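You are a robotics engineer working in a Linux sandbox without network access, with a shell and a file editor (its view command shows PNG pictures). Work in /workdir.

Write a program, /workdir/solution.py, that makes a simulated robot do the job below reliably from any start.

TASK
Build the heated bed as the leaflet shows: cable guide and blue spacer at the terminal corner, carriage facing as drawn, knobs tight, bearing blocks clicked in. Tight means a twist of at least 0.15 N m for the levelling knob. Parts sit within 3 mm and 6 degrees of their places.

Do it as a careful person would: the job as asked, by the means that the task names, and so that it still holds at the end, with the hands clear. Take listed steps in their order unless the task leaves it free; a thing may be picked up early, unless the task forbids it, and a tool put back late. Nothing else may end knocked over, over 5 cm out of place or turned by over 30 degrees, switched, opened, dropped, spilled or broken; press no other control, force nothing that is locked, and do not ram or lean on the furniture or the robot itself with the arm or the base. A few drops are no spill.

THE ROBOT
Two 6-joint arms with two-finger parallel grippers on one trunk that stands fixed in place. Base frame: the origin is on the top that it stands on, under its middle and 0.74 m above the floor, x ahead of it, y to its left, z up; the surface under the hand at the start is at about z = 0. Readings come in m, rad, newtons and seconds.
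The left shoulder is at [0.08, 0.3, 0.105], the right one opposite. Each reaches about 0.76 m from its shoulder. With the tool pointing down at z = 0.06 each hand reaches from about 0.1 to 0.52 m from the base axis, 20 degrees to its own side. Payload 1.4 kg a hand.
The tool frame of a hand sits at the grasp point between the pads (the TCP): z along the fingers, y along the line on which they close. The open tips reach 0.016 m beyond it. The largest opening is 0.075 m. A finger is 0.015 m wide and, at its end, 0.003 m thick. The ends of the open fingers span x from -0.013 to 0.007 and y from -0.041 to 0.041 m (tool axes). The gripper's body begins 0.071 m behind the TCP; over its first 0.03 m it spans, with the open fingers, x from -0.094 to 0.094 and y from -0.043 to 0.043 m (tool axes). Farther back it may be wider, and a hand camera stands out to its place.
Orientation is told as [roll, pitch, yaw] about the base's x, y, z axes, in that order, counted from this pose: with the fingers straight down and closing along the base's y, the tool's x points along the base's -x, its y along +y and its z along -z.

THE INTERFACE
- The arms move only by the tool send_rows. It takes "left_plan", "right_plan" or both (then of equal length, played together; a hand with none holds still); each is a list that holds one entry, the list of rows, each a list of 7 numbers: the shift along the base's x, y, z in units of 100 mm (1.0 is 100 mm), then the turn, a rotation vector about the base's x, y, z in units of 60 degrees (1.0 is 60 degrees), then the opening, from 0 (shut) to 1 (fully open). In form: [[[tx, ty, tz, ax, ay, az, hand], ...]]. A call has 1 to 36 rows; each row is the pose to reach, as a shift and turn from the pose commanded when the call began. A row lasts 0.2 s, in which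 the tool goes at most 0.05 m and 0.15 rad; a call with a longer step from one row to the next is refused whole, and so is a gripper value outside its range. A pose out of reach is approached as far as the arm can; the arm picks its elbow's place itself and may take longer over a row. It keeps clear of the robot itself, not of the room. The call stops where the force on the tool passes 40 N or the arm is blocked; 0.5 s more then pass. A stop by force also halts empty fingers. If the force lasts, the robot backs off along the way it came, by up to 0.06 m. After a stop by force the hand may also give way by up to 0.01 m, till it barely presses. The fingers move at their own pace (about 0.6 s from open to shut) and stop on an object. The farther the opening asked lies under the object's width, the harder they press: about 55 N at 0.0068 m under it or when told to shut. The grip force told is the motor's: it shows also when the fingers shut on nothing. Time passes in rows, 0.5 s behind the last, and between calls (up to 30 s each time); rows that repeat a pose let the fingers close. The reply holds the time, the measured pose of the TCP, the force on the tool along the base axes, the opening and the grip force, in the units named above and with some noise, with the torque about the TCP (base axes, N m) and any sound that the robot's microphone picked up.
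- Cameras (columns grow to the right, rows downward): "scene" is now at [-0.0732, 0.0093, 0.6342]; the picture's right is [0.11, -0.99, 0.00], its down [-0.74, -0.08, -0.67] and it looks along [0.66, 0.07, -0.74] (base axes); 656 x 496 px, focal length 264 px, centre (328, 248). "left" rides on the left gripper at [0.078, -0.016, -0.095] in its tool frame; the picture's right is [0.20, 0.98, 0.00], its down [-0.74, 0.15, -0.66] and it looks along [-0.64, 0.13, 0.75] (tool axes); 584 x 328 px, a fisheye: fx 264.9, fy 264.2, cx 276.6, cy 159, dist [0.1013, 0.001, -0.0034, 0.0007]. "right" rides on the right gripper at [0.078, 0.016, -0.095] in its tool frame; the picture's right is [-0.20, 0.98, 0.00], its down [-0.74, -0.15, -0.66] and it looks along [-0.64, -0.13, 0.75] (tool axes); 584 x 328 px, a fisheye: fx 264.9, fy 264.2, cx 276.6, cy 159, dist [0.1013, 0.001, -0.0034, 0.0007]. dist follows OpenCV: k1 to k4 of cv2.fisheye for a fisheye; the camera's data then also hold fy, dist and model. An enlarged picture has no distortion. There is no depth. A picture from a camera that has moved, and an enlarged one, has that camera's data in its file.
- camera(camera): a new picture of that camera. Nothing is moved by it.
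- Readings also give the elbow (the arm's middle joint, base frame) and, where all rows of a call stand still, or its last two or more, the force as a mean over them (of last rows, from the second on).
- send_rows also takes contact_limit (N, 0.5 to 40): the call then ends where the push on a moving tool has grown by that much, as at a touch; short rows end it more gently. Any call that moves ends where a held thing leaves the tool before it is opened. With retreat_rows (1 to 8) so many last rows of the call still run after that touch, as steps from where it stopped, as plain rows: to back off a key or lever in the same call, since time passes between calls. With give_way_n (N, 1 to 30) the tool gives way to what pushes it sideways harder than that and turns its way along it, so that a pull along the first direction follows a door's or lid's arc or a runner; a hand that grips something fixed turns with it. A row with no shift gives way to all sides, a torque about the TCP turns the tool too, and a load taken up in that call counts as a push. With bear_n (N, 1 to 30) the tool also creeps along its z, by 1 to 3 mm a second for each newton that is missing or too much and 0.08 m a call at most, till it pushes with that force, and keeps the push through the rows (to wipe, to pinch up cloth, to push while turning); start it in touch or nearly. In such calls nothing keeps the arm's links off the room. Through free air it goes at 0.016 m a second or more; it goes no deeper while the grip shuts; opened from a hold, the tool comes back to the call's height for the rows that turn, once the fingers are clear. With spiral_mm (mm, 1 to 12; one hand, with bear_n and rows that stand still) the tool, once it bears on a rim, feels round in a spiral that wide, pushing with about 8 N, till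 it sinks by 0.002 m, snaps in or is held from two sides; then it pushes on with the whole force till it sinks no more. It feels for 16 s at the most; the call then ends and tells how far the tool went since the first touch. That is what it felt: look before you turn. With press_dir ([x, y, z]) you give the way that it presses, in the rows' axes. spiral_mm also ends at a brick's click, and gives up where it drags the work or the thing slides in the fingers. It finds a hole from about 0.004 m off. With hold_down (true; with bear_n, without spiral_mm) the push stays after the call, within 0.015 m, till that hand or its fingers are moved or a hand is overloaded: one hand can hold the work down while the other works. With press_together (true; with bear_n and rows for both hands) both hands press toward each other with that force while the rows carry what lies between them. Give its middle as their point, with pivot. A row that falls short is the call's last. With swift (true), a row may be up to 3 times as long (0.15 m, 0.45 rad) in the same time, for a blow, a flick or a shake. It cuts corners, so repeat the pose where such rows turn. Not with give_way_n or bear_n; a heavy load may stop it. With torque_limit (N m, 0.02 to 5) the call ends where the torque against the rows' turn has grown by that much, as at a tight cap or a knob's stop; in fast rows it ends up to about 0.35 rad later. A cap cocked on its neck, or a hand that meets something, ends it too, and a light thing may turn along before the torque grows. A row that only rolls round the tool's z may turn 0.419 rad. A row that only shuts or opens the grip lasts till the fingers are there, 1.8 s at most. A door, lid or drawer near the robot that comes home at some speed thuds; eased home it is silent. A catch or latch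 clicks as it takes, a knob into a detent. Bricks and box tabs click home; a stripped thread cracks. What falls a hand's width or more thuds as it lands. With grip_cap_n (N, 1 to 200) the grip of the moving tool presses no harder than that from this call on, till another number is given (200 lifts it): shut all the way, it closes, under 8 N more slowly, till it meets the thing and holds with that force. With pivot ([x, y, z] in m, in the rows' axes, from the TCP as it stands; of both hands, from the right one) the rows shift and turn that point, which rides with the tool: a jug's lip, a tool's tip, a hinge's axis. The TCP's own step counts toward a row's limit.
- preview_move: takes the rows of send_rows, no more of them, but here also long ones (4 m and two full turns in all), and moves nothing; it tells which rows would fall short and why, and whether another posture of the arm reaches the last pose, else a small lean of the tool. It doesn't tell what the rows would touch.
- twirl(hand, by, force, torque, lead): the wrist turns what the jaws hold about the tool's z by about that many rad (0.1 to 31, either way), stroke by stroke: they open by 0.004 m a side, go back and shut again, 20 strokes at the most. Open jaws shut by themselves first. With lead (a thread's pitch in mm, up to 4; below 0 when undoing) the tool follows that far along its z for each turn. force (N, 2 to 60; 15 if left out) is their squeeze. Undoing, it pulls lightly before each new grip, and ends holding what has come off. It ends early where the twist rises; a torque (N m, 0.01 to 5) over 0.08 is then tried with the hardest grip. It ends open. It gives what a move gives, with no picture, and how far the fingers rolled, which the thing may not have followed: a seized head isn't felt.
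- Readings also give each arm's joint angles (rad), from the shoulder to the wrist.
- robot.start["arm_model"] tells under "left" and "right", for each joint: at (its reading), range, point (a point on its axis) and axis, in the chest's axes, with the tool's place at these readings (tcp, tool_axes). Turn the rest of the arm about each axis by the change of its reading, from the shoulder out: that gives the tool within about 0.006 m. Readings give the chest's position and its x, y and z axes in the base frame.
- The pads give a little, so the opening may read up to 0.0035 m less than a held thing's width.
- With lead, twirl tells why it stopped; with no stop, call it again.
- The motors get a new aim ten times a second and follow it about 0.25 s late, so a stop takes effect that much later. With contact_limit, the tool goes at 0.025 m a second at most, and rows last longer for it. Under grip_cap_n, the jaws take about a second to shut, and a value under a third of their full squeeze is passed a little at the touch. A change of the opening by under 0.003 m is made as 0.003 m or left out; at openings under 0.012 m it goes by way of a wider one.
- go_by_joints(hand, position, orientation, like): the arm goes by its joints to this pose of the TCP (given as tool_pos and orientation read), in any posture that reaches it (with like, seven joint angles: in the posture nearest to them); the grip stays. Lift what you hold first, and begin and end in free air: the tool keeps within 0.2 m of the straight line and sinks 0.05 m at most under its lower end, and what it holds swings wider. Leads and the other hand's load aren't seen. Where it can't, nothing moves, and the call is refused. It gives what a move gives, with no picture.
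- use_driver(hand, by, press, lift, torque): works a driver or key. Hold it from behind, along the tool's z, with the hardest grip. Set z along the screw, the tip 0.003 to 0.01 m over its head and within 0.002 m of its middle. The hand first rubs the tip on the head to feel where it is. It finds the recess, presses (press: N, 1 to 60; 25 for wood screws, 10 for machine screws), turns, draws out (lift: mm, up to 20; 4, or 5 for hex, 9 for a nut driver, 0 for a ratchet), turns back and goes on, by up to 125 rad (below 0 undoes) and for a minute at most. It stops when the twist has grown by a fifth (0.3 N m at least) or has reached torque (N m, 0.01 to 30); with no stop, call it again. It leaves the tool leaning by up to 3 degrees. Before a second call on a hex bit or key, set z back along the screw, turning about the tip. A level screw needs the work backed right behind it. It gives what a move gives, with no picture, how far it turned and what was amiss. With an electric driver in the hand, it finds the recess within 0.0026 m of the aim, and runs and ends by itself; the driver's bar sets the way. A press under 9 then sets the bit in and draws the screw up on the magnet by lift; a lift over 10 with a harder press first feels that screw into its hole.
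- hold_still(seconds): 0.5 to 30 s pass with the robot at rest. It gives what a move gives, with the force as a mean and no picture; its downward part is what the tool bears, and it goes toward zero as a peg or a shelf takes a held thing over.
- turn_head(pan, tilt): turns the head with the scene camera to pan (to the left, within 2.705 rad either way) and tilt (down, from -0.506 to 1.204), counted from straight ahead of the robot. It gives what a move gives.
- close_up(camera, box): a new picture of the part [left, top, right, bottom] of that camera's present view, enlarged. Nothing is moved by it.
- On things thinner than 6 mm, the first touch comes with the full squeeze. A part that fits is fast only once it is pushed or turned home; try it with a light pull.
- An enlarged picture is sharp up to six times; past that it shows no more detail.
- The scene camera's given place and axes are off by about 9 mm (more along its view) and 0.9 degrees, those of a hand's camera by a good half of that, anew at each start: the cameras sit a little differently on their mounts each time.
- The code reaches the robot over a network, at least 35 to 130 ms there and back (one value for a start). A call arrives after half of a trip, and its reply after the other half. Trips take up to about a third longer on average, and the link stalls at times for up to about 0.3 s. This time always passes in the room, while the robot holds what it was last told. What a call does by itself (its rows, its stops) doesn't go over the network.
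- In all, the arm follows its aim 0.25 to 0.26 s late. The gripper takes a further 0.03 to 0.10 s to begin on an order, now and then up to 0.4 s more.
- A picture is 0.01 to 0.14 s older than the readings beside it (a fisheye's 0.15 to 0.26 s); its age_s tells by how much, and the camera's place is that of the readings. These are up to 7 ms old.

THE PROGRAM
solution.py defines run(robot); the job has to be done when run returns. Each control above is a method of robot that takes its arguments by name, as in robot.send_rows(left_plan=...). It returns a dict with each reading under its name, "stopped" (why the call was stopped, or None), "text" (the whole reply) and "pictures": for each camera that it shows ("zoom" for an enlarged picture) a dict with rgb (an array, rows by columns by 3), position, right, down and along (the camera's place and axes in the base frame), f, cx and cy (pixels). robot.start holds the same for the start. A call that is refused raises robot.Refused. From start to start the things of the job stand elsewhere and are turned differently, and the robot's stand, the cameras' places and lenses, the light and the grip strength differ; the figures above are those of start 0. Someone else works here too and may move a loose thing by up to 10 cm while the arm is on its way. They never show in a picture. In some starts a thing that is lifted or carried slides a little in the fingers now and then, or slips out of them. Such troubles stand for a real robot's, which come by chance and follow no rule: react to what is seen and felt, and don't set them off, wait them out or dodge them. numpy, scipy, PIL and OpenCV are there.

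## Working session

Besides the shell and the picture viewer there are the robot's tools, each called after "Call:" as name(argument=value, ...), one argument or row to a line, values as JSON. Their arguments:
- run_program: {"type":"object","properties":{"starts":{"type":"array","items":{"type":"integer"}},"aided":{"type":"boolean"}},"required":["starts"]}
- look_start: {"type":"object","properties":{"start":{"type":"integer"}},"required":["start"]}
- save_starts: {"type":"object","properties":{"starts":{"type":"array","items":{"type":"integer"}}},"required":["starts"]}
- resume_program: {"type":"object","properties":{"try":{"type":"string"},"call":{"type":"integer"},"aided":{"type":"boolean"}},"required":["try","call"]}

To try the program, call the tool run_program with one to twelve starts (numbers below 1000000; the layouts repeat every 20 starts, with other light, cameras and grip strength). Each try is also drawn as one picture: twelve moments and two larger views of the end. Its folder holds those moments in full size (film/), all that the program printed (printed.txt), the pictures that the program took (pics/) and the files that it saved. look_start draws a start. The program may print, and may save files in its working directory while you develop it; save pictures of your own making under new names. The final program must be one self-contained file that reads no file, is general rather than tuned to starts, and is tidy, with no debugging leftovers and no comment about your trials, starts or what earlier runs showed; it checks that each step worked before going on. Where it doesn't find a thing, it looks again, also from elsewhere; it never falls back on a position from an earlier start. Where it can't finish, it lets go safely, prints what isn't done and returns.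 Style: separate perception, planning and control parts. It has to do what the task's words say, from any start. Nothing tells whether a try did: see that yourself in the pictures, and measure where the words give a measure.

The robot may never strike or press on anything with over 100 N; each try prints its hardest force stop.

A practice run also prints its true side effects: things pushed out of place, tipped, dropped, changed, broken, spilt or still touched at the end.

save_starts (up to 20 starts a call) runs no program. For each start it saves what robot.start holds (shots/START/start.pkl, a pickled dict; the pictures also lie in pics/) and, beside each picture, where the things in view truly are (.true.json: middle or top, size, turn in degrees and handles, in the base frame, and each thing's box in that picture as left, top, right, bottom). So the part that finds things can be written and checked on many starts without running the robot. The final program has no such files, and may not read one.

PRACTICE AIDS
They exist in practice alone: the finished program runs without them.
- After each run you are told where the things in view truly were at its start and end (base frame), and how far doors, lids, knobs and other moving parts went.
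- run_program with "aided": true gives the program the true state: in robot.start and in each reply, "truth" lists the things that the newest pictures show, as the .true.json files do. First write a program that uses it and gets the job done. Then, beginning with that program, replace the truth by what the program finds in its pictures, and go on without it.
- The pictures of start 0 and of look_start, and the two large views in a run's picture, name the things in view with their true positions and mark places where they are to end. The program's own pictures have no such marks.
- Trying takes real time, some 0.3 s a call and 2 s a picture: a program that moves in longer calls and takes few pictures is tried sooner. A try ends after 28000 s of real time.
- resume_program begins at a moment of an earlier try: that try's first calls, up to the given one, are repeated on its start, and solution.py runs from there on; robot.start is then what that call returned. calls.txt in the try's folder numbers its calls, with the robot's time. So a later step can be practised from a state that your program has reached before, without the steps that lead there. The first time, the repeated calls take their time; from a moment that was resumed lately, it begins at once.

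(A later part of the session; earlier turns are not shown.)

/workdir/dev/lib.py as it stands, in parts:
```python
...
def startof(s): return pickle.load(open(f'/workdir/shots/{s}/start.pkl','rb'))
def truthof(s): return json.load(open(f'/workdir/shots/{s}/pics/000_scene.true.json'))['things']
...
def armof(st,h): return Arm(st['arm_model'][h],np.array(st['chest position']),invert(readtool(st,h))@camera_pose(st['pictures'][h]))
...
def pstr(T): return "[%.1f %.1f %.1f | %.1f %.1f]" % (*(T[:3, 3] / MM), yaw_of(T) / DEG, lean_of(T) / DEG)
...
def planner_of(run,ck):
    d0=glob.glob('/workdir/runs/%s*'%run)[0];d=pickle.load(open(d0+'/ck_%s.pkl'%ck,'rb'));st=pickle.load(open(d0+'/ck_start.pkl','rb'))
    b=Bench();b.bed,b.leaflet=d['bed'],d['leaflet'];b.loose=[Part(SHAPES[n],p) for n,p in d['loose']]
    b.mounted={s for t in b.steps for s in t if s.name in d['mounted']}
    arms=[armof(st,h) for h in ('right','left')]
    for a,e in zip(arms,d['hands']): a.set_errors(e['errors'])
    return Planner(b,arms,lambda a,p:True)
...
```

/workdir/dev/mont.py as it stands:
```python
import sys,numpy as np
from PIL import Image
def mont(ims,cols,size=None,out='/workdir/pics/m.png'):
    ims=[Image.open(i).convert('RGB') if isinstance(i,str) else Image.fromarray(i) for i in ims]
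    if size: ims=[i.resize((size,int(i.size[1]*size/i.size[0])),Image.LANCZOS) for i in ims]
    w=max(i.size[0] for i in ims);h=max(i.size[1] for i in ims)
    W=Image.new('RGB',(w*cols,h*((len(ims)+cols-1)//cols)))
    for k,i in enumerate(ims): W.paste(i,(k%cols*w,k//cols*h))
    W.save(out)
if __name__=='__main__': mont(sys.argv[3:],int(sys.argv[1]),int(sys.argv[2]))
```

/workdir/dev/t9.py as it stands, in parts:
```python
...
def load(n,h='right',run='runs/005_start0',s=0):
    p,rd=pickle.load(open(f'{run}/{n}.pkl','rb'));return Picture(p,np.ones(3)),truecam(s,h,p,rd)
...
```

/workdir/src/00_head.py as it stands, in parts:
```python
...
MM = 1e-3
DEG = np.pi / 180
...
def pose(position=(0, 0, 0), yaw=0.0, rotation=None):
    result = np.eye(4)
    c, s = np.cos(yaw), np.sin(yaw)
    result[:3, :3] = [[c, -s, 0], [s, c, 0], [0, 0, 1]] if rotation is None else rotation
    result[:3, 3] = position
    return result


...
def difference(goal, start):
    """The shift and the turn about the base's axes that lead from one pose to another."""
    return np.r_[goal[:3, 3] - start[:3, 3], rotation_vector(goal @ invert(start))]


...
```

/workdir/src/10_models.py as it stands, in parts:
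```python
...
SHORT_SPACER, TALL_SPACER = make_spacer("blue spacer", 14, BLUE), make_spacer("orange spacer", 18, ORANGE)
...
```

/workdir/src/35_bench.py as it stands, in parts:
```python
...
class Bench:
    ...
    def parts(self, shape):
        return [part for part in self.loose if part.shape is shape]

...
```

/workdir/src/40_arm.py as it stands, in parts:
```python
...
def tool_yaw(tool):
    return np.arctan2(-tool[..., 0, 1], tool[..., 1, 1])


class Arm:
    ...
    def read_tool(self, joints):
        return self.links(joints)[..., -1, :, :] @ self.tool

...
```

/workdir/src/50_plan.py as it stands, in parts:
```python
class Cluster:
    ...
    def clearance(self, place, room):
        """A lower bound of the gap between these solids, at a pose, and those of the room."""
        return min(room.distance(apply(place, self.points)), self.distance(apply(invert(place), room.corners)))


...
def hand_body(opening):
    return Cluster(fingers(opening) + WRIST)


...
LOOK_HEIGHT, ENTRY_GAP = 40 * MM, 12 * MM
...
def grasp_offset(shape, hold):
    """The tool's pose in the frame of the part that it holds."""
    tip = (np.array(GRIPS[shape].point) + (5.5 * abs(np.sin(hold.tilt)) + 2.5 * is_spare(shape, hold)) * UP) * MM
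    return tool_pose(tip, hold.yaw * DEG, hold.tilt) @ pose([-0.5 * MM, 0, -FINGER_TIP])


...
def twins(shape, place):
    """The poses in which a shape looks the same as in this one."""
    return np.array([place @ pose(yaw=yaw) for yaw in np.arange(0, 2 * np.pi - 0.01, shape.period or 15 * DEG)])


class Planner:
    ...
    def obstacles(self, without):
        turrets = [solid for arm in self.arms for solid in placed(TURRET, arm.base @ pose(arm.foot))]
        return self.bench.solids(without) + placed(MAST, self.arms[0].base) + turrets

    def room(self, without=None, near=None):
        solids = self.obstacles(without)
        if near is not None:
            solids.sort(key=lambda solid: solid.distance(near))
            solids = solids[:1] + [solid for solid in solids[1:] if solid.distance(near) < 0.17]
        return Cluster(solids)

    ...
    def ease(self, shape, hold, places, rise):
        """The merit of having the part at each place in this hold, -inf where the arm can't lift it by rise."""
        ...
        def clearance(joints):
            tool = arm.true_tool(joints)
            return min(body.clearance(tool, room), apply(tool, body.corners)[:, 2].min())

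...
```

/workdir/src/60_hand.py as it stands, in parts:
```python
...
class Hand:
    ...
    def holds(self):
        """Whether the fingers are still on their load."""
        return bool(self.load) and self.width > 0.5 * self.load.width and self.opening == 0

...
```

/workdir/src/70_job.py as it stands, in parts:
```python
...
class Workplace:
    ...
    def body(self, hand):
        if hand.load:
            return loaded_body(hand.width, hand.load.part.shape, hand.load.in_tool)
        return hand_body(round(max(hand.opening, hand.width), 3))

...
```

```bash
cd /workdir && cat > dev/t25.py <<'E'
import sys; sys.path.insert(0,'/workdir/dev')
from lib import *
d=pickle.load(open('/workdir/runs/045_start0/probe.pkl','rb'))
arm=armof(startof(0),'right')
R0=arm.read_tool(d[0][2])
for x in d[:32:2]+d[32:84:3]+d[84::3]:
    print(x[0],'sharp',(difference(arm.read_tool(x[2]),R0)[3:]*1000).round(1),'raw',(difference(arm.read_tool(x[3]),R0)[3:]*1000).round(1), 'pos miss',((arm.read_tool(x[2])[:3,3]-x[4])/MM).round(2))
print(np.sort(np.unique([int(round(v*1000)) for x in d for v in x[3][[0]]])))
E
python3 dev/t25.py; python3 - <<'E'
import json
print(open('/workdir/runs/043_start127/pics/'+sorted(__import__('os').listdir('/workdir/runs/043_start127/pics'))[100]).read()[:700])
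E
```

```text
still sharp [-0.  0. -0.] raw [-0.5  1.2 -0.4] pos miss [-0.  0.  0.]
still sharp [-0.  0.  0.] raw [ 0.1  3.1 -0.4] pos miss [ 0. -0.  0.]
still sharp [-0. -0.  0.] raw [ 0.1  3.1 -1.4] pos miss [ 0. -0.  0.]
still sharp [-0. -0. -0.] raw [-0.5  1.2 -1.4] pos miss [ 0. -0.  0.]
still sharp [-0. -0. -0.] raw [-0.5  1.2 -1.4] pos miss [ 0. -0.  0.]
still sharp [-0. -0. -0.] raw [-0.5  1.2 -1.4] pos miss [0. 0. 0.]
zero sharp [-0. -0. -0.] raw [-1.1 -0.7 -1.4] pos miss [-0.  0. -0.]
zero sharp [-0. -0. -0.] raw [-1.1 -0.7 -1.4] pos miss [-0.  0. -0.]
zero sharp [-0. -0. -0.] raw [-1.1 -0.7 -1.4] pos miss [-0.  0. -0.]
zero sharp [-0. -0.  0.] raw [-1.   1.2  0.5] pos miss [-0.  0. -0.]
zero sharp [-0. -0.  0.] raw [-1.   1.2  0.5] pos miss [-0.  0. -0.]
zero sharp [-0. -0.  0.] raw [-1.6 -0.7  0.5] pos miss [-0.  0. -0.]
zero4 sharp [-0. -0.  0.] raw [-1.6 -0.7  0.5] pos miss [-0.  0. -0.]
zero4 sharp [-0. -0.  0.] raw [-1.6 -0.7  0.5] pos miss [-0.  0. -0.]
zero4 sharp [ 0.2 -2.   0. ] raw [-1.6 -0.7  0.5] pos miss [-0.  0. -0.]
zero4 sharp [ 0.2 -2.   0. ] raw [-1.6 -0.7  0.5] pos miss [-0.  0. -0.]
a0 sharp [ 0.2 -2.   0. ] raw [ 0.3 -1.3  1. ] pos miss [ 0. -0.  0.]
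b0 sharp [ 0.2 -2.   3. ] raw [ 0.3 -1.3  2. ] pos miss [-0.  0. -0.]
a0 sharp [ 0.4 -4.   4. ] raw [ 0.3 -1.3  4. ] pos miss [ 0. -0.  0.]
b0 sharp [ 0.4 -4.   6. ] raw [-0.3 -3.2  4. ] pos miss [-0.  0. -0.]
a0 sharp [ 0.5 -5.  13. ] raw [-0.3 -4.  13.3] pos miss [ 0. -0.  0.]
b0 sharp [ 0.5 -5.  13. ] raw [ 0.3 -4.  13.3] pos miss [ 0. -0.  0.]
a0 sharp [-1.1 -8.2 17.5] raw [-0.9 -7.8 16.3] pos miss [-0.  0. -0.]
b0 sharp [-1.  -9.2 17.5] raw [ -1.8 -10.6  16.3] pos miss [-0.  0. -0.]
a0 sharp [-1.  -9.2 17.5] raw [-1.8 -8.8 16.3] pos miss [-0.  0. -0.]
b0 sharp [ -2.5 -13.3  15. ] raw [ -3.  -12.6  16.3] pos miss [ 0. -0.  0.]
a0 sharp [ -2.7 -11.3  15. ] raw [ -2.4 -10.7  16.3] pos miss [ 0. -0.  0.]
b0 sharp [ -2.6 -12.3  14. ] raw [ -3.  -12.6  15.3] pos miss [-0.  0. -0.]
a0 sharp [ -2.6 -12.3  14. ] raw [ -3.  -12.6  13.3] pos miss [-0.  0. -0.]
b0 sharp [ -2.5 -13.3  12. ] raw [ -2.5 -12.5  11.3] pos miss [-0.  0. -0.]
a0 sharp [ -2.5 -13.3  11. ] raw [ -2.5 -12.5  11.3] pos miss [-0.  0. -0.]
b0 sharp [ -2.5 -13.3   7. ] raw [ -2.5 -12.5   6.3] pos miss [-0.  0. -0.]
a0 sharp [ -2.5 -13.3   5. ] raw [ -2.5 -12.5   6.3] pos miss [-0. -0. -0.]
b0 sharp [ -2.5 -14.3  -0. ] raw [ -2.8 -13.5   0.3] pos miss [-0. -0.  0.]
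a2 sharp [ -2.5 -14.3  -0. ] raw [ -2.8 -13.5   0.3] pos miss [ 0. -0.  0.]
b2 sharp [ -2.5 -14.3  -0. ] raw [ -3.1 -14.4  -0.7] pos miss [-0.  0. -0.]
a2 sharp [-1.1 -9.1 -1.5] raw [-1.3 -8.7 -0.7] pos miss [-0.  0. -0.]
b2 sharp [-1.1 -9.1 -1.5] raw [-1.3 -8.7 -0.7] pos miss [-0.  0. -0.]
a2 sharp [-1.3 -7.2 -1.5] raw [-1.  -7.8 -0.7] pos miss [-0.  0. -0.]
b2 sharp [ 1.6 -6.9 -1.7] raw [ 1.8 -5.5 -2.2] pos miss [ 0. -0.  0.]
a2 sharp [ 1.6 -6.9 -1.7] raw [ 1.5 -6.5 -2.2] pos miss [-0.  0. -0.]
b2 sharp [ 1.6 -6.9 -1.7] raw [ 2.4 -6.8 -2. ] pos miss [0. 0. 0.]
a2 sharp [ 0.9 -9.  -3. ] raw [  0.2 -10.3  -2.2] pos miss [-0.  0. -0.]
b2 sharp [ 0.9 -9.  -3. ] raw [  0.2 -10.3  -4.2] pos miss [-0.  0. -0.]
a2 sharp [ 0.9 -9.  -4. ] raw [ 1.1 -7.4 -4.2] pos miss [ 0. -0.  0.]
b2 sharp [  1.  -10.9  -4. ] raw [ 1.1 -7.4 -4.2] pos miss [ 0. -0.  0.]
a2 sharp [  1. -11.  -4.] raw [ -0.1 -11.2  -4.2] pos miss [-0.  0. -0.]
b2 sharp [ -0.6 -14.1  -3.5] raw [ -0.4 -12.2  -4.2] pos miss [ 0. -0.  0.]
a2 sharp [ -2.3 -16.3  -4. ] raw [ -1.  -14.1  -4.2] pos miss [ 0. -0.  0.]
b2 sharp [ -2.1 -18.3  -4.1] raw [ -1.6 -16.   -2.2] pos miss [ 0. -0.  0.]
a2 sharp [ -5.5 -23.6  -5.1] raw [ -3.8 -22.6  -4.2] pos miss [ 0. -0.  0.]
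b2 sharp [ -5.3 -25.6  -3.1] raw [ -4.4 -24.5  -4.2] pos miss [ 0. -0.  0.]
[-316 -314 -312 -311 -307 -305 -304 -302 -300 -298 -297 -295]
{"position": [0.3061, 0.0356, 0.1297], "right": [0.659, 0.7519, 0.0209], "down": [0.3948, -0.3694, 0.8412], "along": [0.6403, -0.5462, -0.5403], "f": 280.4, "cx": 285.2, "cy": 337.2, "age_s": 0.183}
```

```bash
cd /workdir && python3 - <<'E'
import pickle,json
st=pickle.load(open('runs/043_start134/ck_start.pkl','rb'))
print([(t['name'],t['centre']) for t in json.load(open('shots/14/pics/000_scene.true.json'))['things'] if 'spacer' in t['name']])
print([(t['name'],t['centre']) for t in pickle.load(open('runs/043_start134/truth_end.pkl','rb')) if 'spacer' in t['name']])
print(st['arm_model']['right']['point'][:2],st['chest position'])
E
awk '/CHECKPOINT cable guide/{f=1} f' runs/043_start134/log.txt | grep -v "tile" | cut -c1-200 | awk '/preview/{n++; if(n>7 && n%25) next} {print}' | sed -n 1,60p
```

```text
[('short spacer', [0.131, -0.265, 0.007]), ('tall spacer', [0.113, -0.088, 0.009]), ('tall spacer', [0.415, -0.15, 0.009]), ('tall spacer', [0.219, -0.284, 0.009])]
[('short spacer', [0.131, -0.265, 0.007]), ('tall spacer', [0.113, -0.088, 0.009]), ('tall spacer', [0.415, -0.15, 0.009]), ('tall spacer', [0.219, -0.284, 0.009])]
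[[0.06, -0.3, -0.0409], [0.08, -0.2998, 0.0]] [0.0, 0.0004, 0.1049]
CHECKPOINT cable guide calls 116 time 138.50 real 237
TROUBLE install no hand can take a blue spacer where it lies 
CHECKPOINT trouble 116 calls 116 time 138.50 real 239
   .117 t141.1 l n1 lag[-0.1 -0.1 -0.1  0.3  0.1  0. ] at[301.1 154.8  66. ] y73.1 F[-1.5 -0.3 -1. ] w24.4/0 Tz0.02   
   .118 t142.1 l n1 lag[-0.2 -0.2 -0.1  0.1  0.1 -0.1] at[301.4 154.6  66.1] y73.1 F[ 0.3 -0.8 -0.1] w30.4/0 Tz-0.02   
   .119 t143.0 l n1 lag[-0.2 -0.8 -0.5  0.4  0.1 -0.3] at[301.4 154.6  74.9] y73.2 F[ 0.1 -0.5 -3.1] w30.4/0 Tz-0.06   
  parts d047 []
TROUBLE install no hand can take a blue spacer where it lies 
CHECKPOINT trouble 121 calls 121 time 143.00 real 249
   .122 t145.4 l n1 lag[-0.1 -0.  -0.2  0.1  0.2  0.1] at[301.3 154.6  75.2] y73.2 F[-1.7  0.6 -1.1] w30.4/0 Tz0.08   
   .123 t146.3 l n1 lag[-0.1 -0.1 -0.1  0.1  0.2  0.1] at[301.5 154.5  75.2] y73.2 F[-0.2  0.9 -0.2] w36.5/0 Tz-0.01   
  parts d048 []
TROUBLE install no hand can take a blue spacer where it lies 
CHECKPOINT trouble 125 calls 125 time 146.30 real 256
   .126 t148.5 l n1 lag[-0.1 -0.1 -0.2  0.1  0.2  0.1] at[301.6 154.5  75.2] y73.2 F[-1.6 -0.1 -0.3] w36.5/0 Tz0.02   
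   .127 t149.5 l n1 lag[-0.2 -0.1 -0.2  0.1  0.  -0.1] at[301.7 154.4  75.3] y73.2 F[ 1.1  0.7 -0.1] w42.3/0 Tz0.02   
  parts d049 []
   .130 t153.0 l n12 lag[-0.6 -0.6 -0.6  0.6 -0.6 -0.6] at[136.8 507.7 150.1] y70.0 F[1.8 2.1 0.2] w42.3/0 Tz0.07   
bed d050 [352.9 32.2 0.0 | -16.7 0.0] 1.00
      preview [154.4 -263.3 10.9 | 45.0 130.0] every row is in reach
      preview [200.4 -88.1 10.9 | 120.0 130.0] every row is in reach
      preview [205.9 -96.6 12.7 | 105.0 172.0] every row is in reach
leg blue spacer left 0 50.00 [149.7 -270.3 0.0 | 0.0 0.0] relay [210.0 -100.0 0.0 | -60.0 0.0] -1.96 -1.54
   .144 t166.7 l n36 lag[-0.1  0.9 -1.3  0.1 -0.7 -0.5] at[ 230.9 -232.8   80.2] y-124.6 F[-6.2 10.7 -2.6] w30.4/0 Tz0.07   
   .145 t167.8 l n2 lag[ 0.1  0.8 -1.   0.1 -0.5 -0.4] at[ 158.1 -263.    71.4] y-135.1 F[-0.5  1.2  1.7] w30.4/0 Tz0.00   
   .146 t168.8 l n2 lag[ 0.1 -0.6  0.4 -0.4  0.3  0.1] at[ 158.8 -262.7   62.7] y-134.8 F[ 1.7 -2.9 -0.9] w30.4/0 Tz0.01   
  parts d058 [('or', '[237.8 -303.2 0.0 | 0.0 0.0]'), ('bl', '[140.6 -283.5 -0.0 | 0.0 0.0]')]
  fit blue spacer ['d059'] [140.6 -283.5 -0.0 | 0.0 0.0] -> [149.7 -272.2 5.2 | -0.0 0.4] 0.90 130 [0.08 0.1  0.05]
      preview [154.4 -265.1 10.9 | 45.0 130.0] every row is in reach
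   .151 t170.3 l n1 lag[-0.   1.2  0.  -0.1 -0.6 -0.6] at[ 158.3 -263.7   41.7] y-134.9 F[-3.1  5.8  0.9] w30.4/0 Tz0.03   
   .152 t171.2 l n1 lag[ 0.2  0.9 -0.1 -0.  -0.5 -0.2] at[ 158.1 -263.2   31.1] y-135.1 F[-4.1  8.9 -0.7] w30.4/0 Tz0.08   
   .153 t172.0 l n1 lag[-0.   0.8  0.5 -0.3 -0.2  0.1] at[ 157.7 -264.5   26.6] y-135.0 F[ 1.8 -1.2  2.3] w30.4/0 Tz-0.08   
   .154 t173.1 l n1 lag[ 0.1 -0.8  0.6 -0.3  0.6 -0.3] at[ 158.2 -264.6   27.3] y-135.1 F[ 0.8 -2.3 -0.1] w30.4/0 Tz0.02   
   .155 t173.9 l n1 lag[-0.   0.7  0.3 -0.3  0.4  0.1] at[ 158.3 -262.8   23.1] y-134.9 F[-3.3  7.1  0.5] w30.4/0 Tz-0.05   
  fit blue spacer ['d060'] [149.7 -272.2 5.2 | -135.0 0.0] -> [153.6 -268.2 5.9 | -135.0 0.7] 0.47 84 [0.39 0.04 0.04]
TROUBLE install the blue spacer has moved 
CHECKPOINT trouble 157 calls 157 time 173.90 real 299
   .158 t175.1 l n1 lag[-0.1  0.  -0.2  0.3 -0.1 -0. ] at[ 157.5 -263.5   25.5] y-134.8 F[ 2.3 -4.6  0. ] w30.4/0 Tz-0.05   
   .159 t175.9 l n1 lag[ 0.  -0.1 -0.1  0.2 -0.1  0.1] at[ 157.6 -263.5   24.9] y-134.8 F[-0.8  0.5 -0.3] w36.5/0 Tz0.03   
   .160 t177.0 l n2 lag[-0.2 -1.4 -0.4  0.4  0.1 -0.2] at[ 159.1 -262.5   66.6] y-134.8 F[-2.5  4.3 -3.4] w36.5/0 Tz0.03   
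  parts d061 [('or', '[239.5 -302.9 0.0 | 0.0 0.0]'), ('bl', '[142.7 -283.0 0.0 | 0.0 0.0]')]
TROUBLE install no hand can take a blue spacer where it lies 
CHECKPOINT trouble 162 calls 162 time 177.00 real 306
   .163 t179.2 l n1 lag[-0.1 -0.1 -0.4  0.3 -0.  -0.2] at[ 158.9 -262.    66.7] y-134.7 F[-1.   1.1 -0.5] w36.5/0 Tz0.00   
   .164 t180.3 l n1 lag[-0.1 -0.2 -0.2  0.   0.1  0. ] at[ 159.  -262.4   66.8] y-134.8 F[-1.2  0.6 -0.9] w42.3/0 Tz0.03   
  parts d062 [('or', '[239.1 -300.4 0.0 | 0.0 0.0]'), ('bl', '[143.6 -280.8 0.0 | 0.0 0.0]')]
TROUBLE install no hand can take a blue spacer where it lies 
CHECKPOINT trouble 166 calls 166 time 180.30 real 313
   .167 t182.6 l n1 lag[-0.1 -0.2  0.1 -0.2  0.   0.2] at[ 159.  -262.2   67.9] y-134.7 F[-2.1  5.4 -1.6] w42.3/0 Tz0.02   
   .168 t184.4 l n1 lag[-0.2 -0.1  0.1 -0.2  0.   0.1] at[ 158.9 -262.2   68.4] y-134.7 F[-0.4  1.   0.4] w48.4/0 Tz0.01   
  parts d063 [('or', '[239.1 -301.0 -0.0 | 0.0 0.0]'), ('bl', '[144.2 -280.7 0.0 | 0.0 0.0]')]
TROUBLE install no hand can take a blue spacer where it lies 
CHECKPOINT trouble 170 calls 170 time 184.40 real 320
   .171 t186.6 l n1 lag[-0.1 -0.1  0.2 -0.2 -0.1  0.1] at[ 159.1 -262.7   70.4] y-134.7 F[-2.6  4.9 -1.3] w48.4/0 Tz-0.03   
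   .172 t187.9 l n1 lag[-0.1 -0.   0.1 -0.1 -0.1  0.1] at[ 159.  -262.6   70.7] y-134.7 F[-0.1  0.   0.4] w54.5/0 Tz0.01   
  parts d064 [('or', '[239.0 -301.0 -0.0 | 0.0 0.0]'), ('bl', '[143.5 -281.5 0.0 | 0.0 0.0]')]
   .175 t196.3 l n36 lag[-0.3 -0.1 -0.   0.6  0.4  0.4] at[173.7 512.8 152.1] y59.5 F[2.  3.3 2.6] w54.5/0 Tz-0.02   
   .176 t197.3 l n2 lag[-0.2 -0.4  0.4  0.7  0.5  0.4] at[134.2 507.5 150.9] y70.2 F[1.  2.5 1.5] w54.5/0 Tz-0.04   
bed d065 [352.9 32.2 0.0 | -16.7 0.0] 1.00
      preview [154.4 -263.3 10.9 | 45.0 130.0] left hand would fall short: row 6 (row 6: the arm would meet the robot's body; short by 0.009 m and 0.0 rad; no clear posture reaches the last pose fr
```

```bash
cd /workdir/runs/043_start134 && python3 ../../dev/mont.py 3 430 d058* d059* d060* ; cd /workdir; cat > dev/t22.py <<'E'
import sys; sys.path.insert(0,'/workdir/dev')
from lib import *
P=planner_of('043_start134','cable_guide');b=P.bench
part=b.parts(SHORT_SPACER)[0];print(pstr(part.pose),[pstr(a.base@pose(a.foot)) for a in P.arms],[t['centre'] for t in truthof(14) if 'bed' in t['name']],pstr(b.bed))
obs=P.obstacles(part);room=P.room(part,part.pose[:3,3])
for hold in P.holds(SHORT_SPACER):
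    pl=twins(SHORT_SPACER,part.pose);e=P.ease(SHORT_SPACER,hold,pl,LOOK_HEIGHT/2)
    out=[]
    for k in np.flatnonzero(np.isfinite(e)):
        tool=pl[k]@grasp_offset(SHORT_SPACER,hold);body=hand_body(30*MM)
        out.append((round(body.clearance(tool,room)/MM),round(tool_yaw(tool)/DEG),round(float(e[k]),1)))
    print('RL'[P.arms.index(hold.arm)],round(hold.tilt/DEG),sorted(out)[::-1][:6])
E
python3 dev/t22.py
```

```text
[146.7 -277.9 0.0 | 0.0 0.0] ['[84.1 -305.4 -2.8 | 0.1 0.8]', '[85.0 296.7 -3.0 | -0.1 0.7]'] [[0.333, 0.039, 0.017], [0.269, 0.34, 0.014]] [351.8 32.8 0.0 | -16.7 0.0]
R -35 [(-7, 15, -0.3), (-8, 30, -0.3), (-12, 45, -0.3), (-12, 0, -0.3), (-20, 60, -0.3), (-21, -15, -0.3)]
R -24 [(-23, 105, 0.0), (-24, -60, 0.0), (-27, -45, 0.0), (-28, 90, 0.0), (-32, 120, -0.0), (-33, 15, 0.1)]
R -12 [(-26, 90, 0.3), (-27, -45, 0.3), (-30, 105, 0.3), (-31, -60, 0.3), (-33, -75, 0.1), (-34, 120, 0.1)]
R 0 [(-29, -30, 0.6), (-30, 75, 0.6), (-32, 90, 0.6), (-33, 120, 0.3), (-33, 105, 0.4), (-33, -45, 0.6)]
R 8 [(-32, 120, 0.3), (-33, 105, 0.5), (-33, -15, 0.8), (-33, -60, 0.5), (-33, -75, 0.3), (-34, 60, 0.8)]
R 15 [(-33, 120, -0.1), (-33, 105, 0.1), (-33, 45, 0.8), (-33, -75, -0.0), (-34, 0, 0.8), (-34, -60, 0.2)]
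R 22 [(-32, -60, -0.3), (-33, 105, -0.3), (-37, -45, -0.1), (-38, 90, -0.2), (-41, 30, 0.6), (-41, 15, 0.6)]
R 28 [(-38, -45, -0.6), (-47, -30, -0.5), (-48, 75, -0.5), (-52, 30, 0.0), (-52, 15, 0.0), (-53, 60, -0.3)]
R 35 []
R 42 []
R 50 []
L -35 []
L -24 []
L -12 []
L 0 []
L 8 []
L 15 []
L 22 []
L 28 []
L 35 [(-33, -60, -0.2), (-33, -75, -0.0), (-38, -90, 0.0), (-47, -105, -0.2)]
L 42 [(-29, -120, -0.2), (-33, -60, 0.1), (-33, -75, 0.1), (-38, -45, -0.3), (-38, -90, 0.1), (-38, -105, 0.1)]
L 50 [(-3, -135, -0.6), (-13, -120, -0.2), (-24, -105, -0.1), (-32, -90, -0.1), (-33, -60, -0.1), (-33, -75, -0.1)]
```

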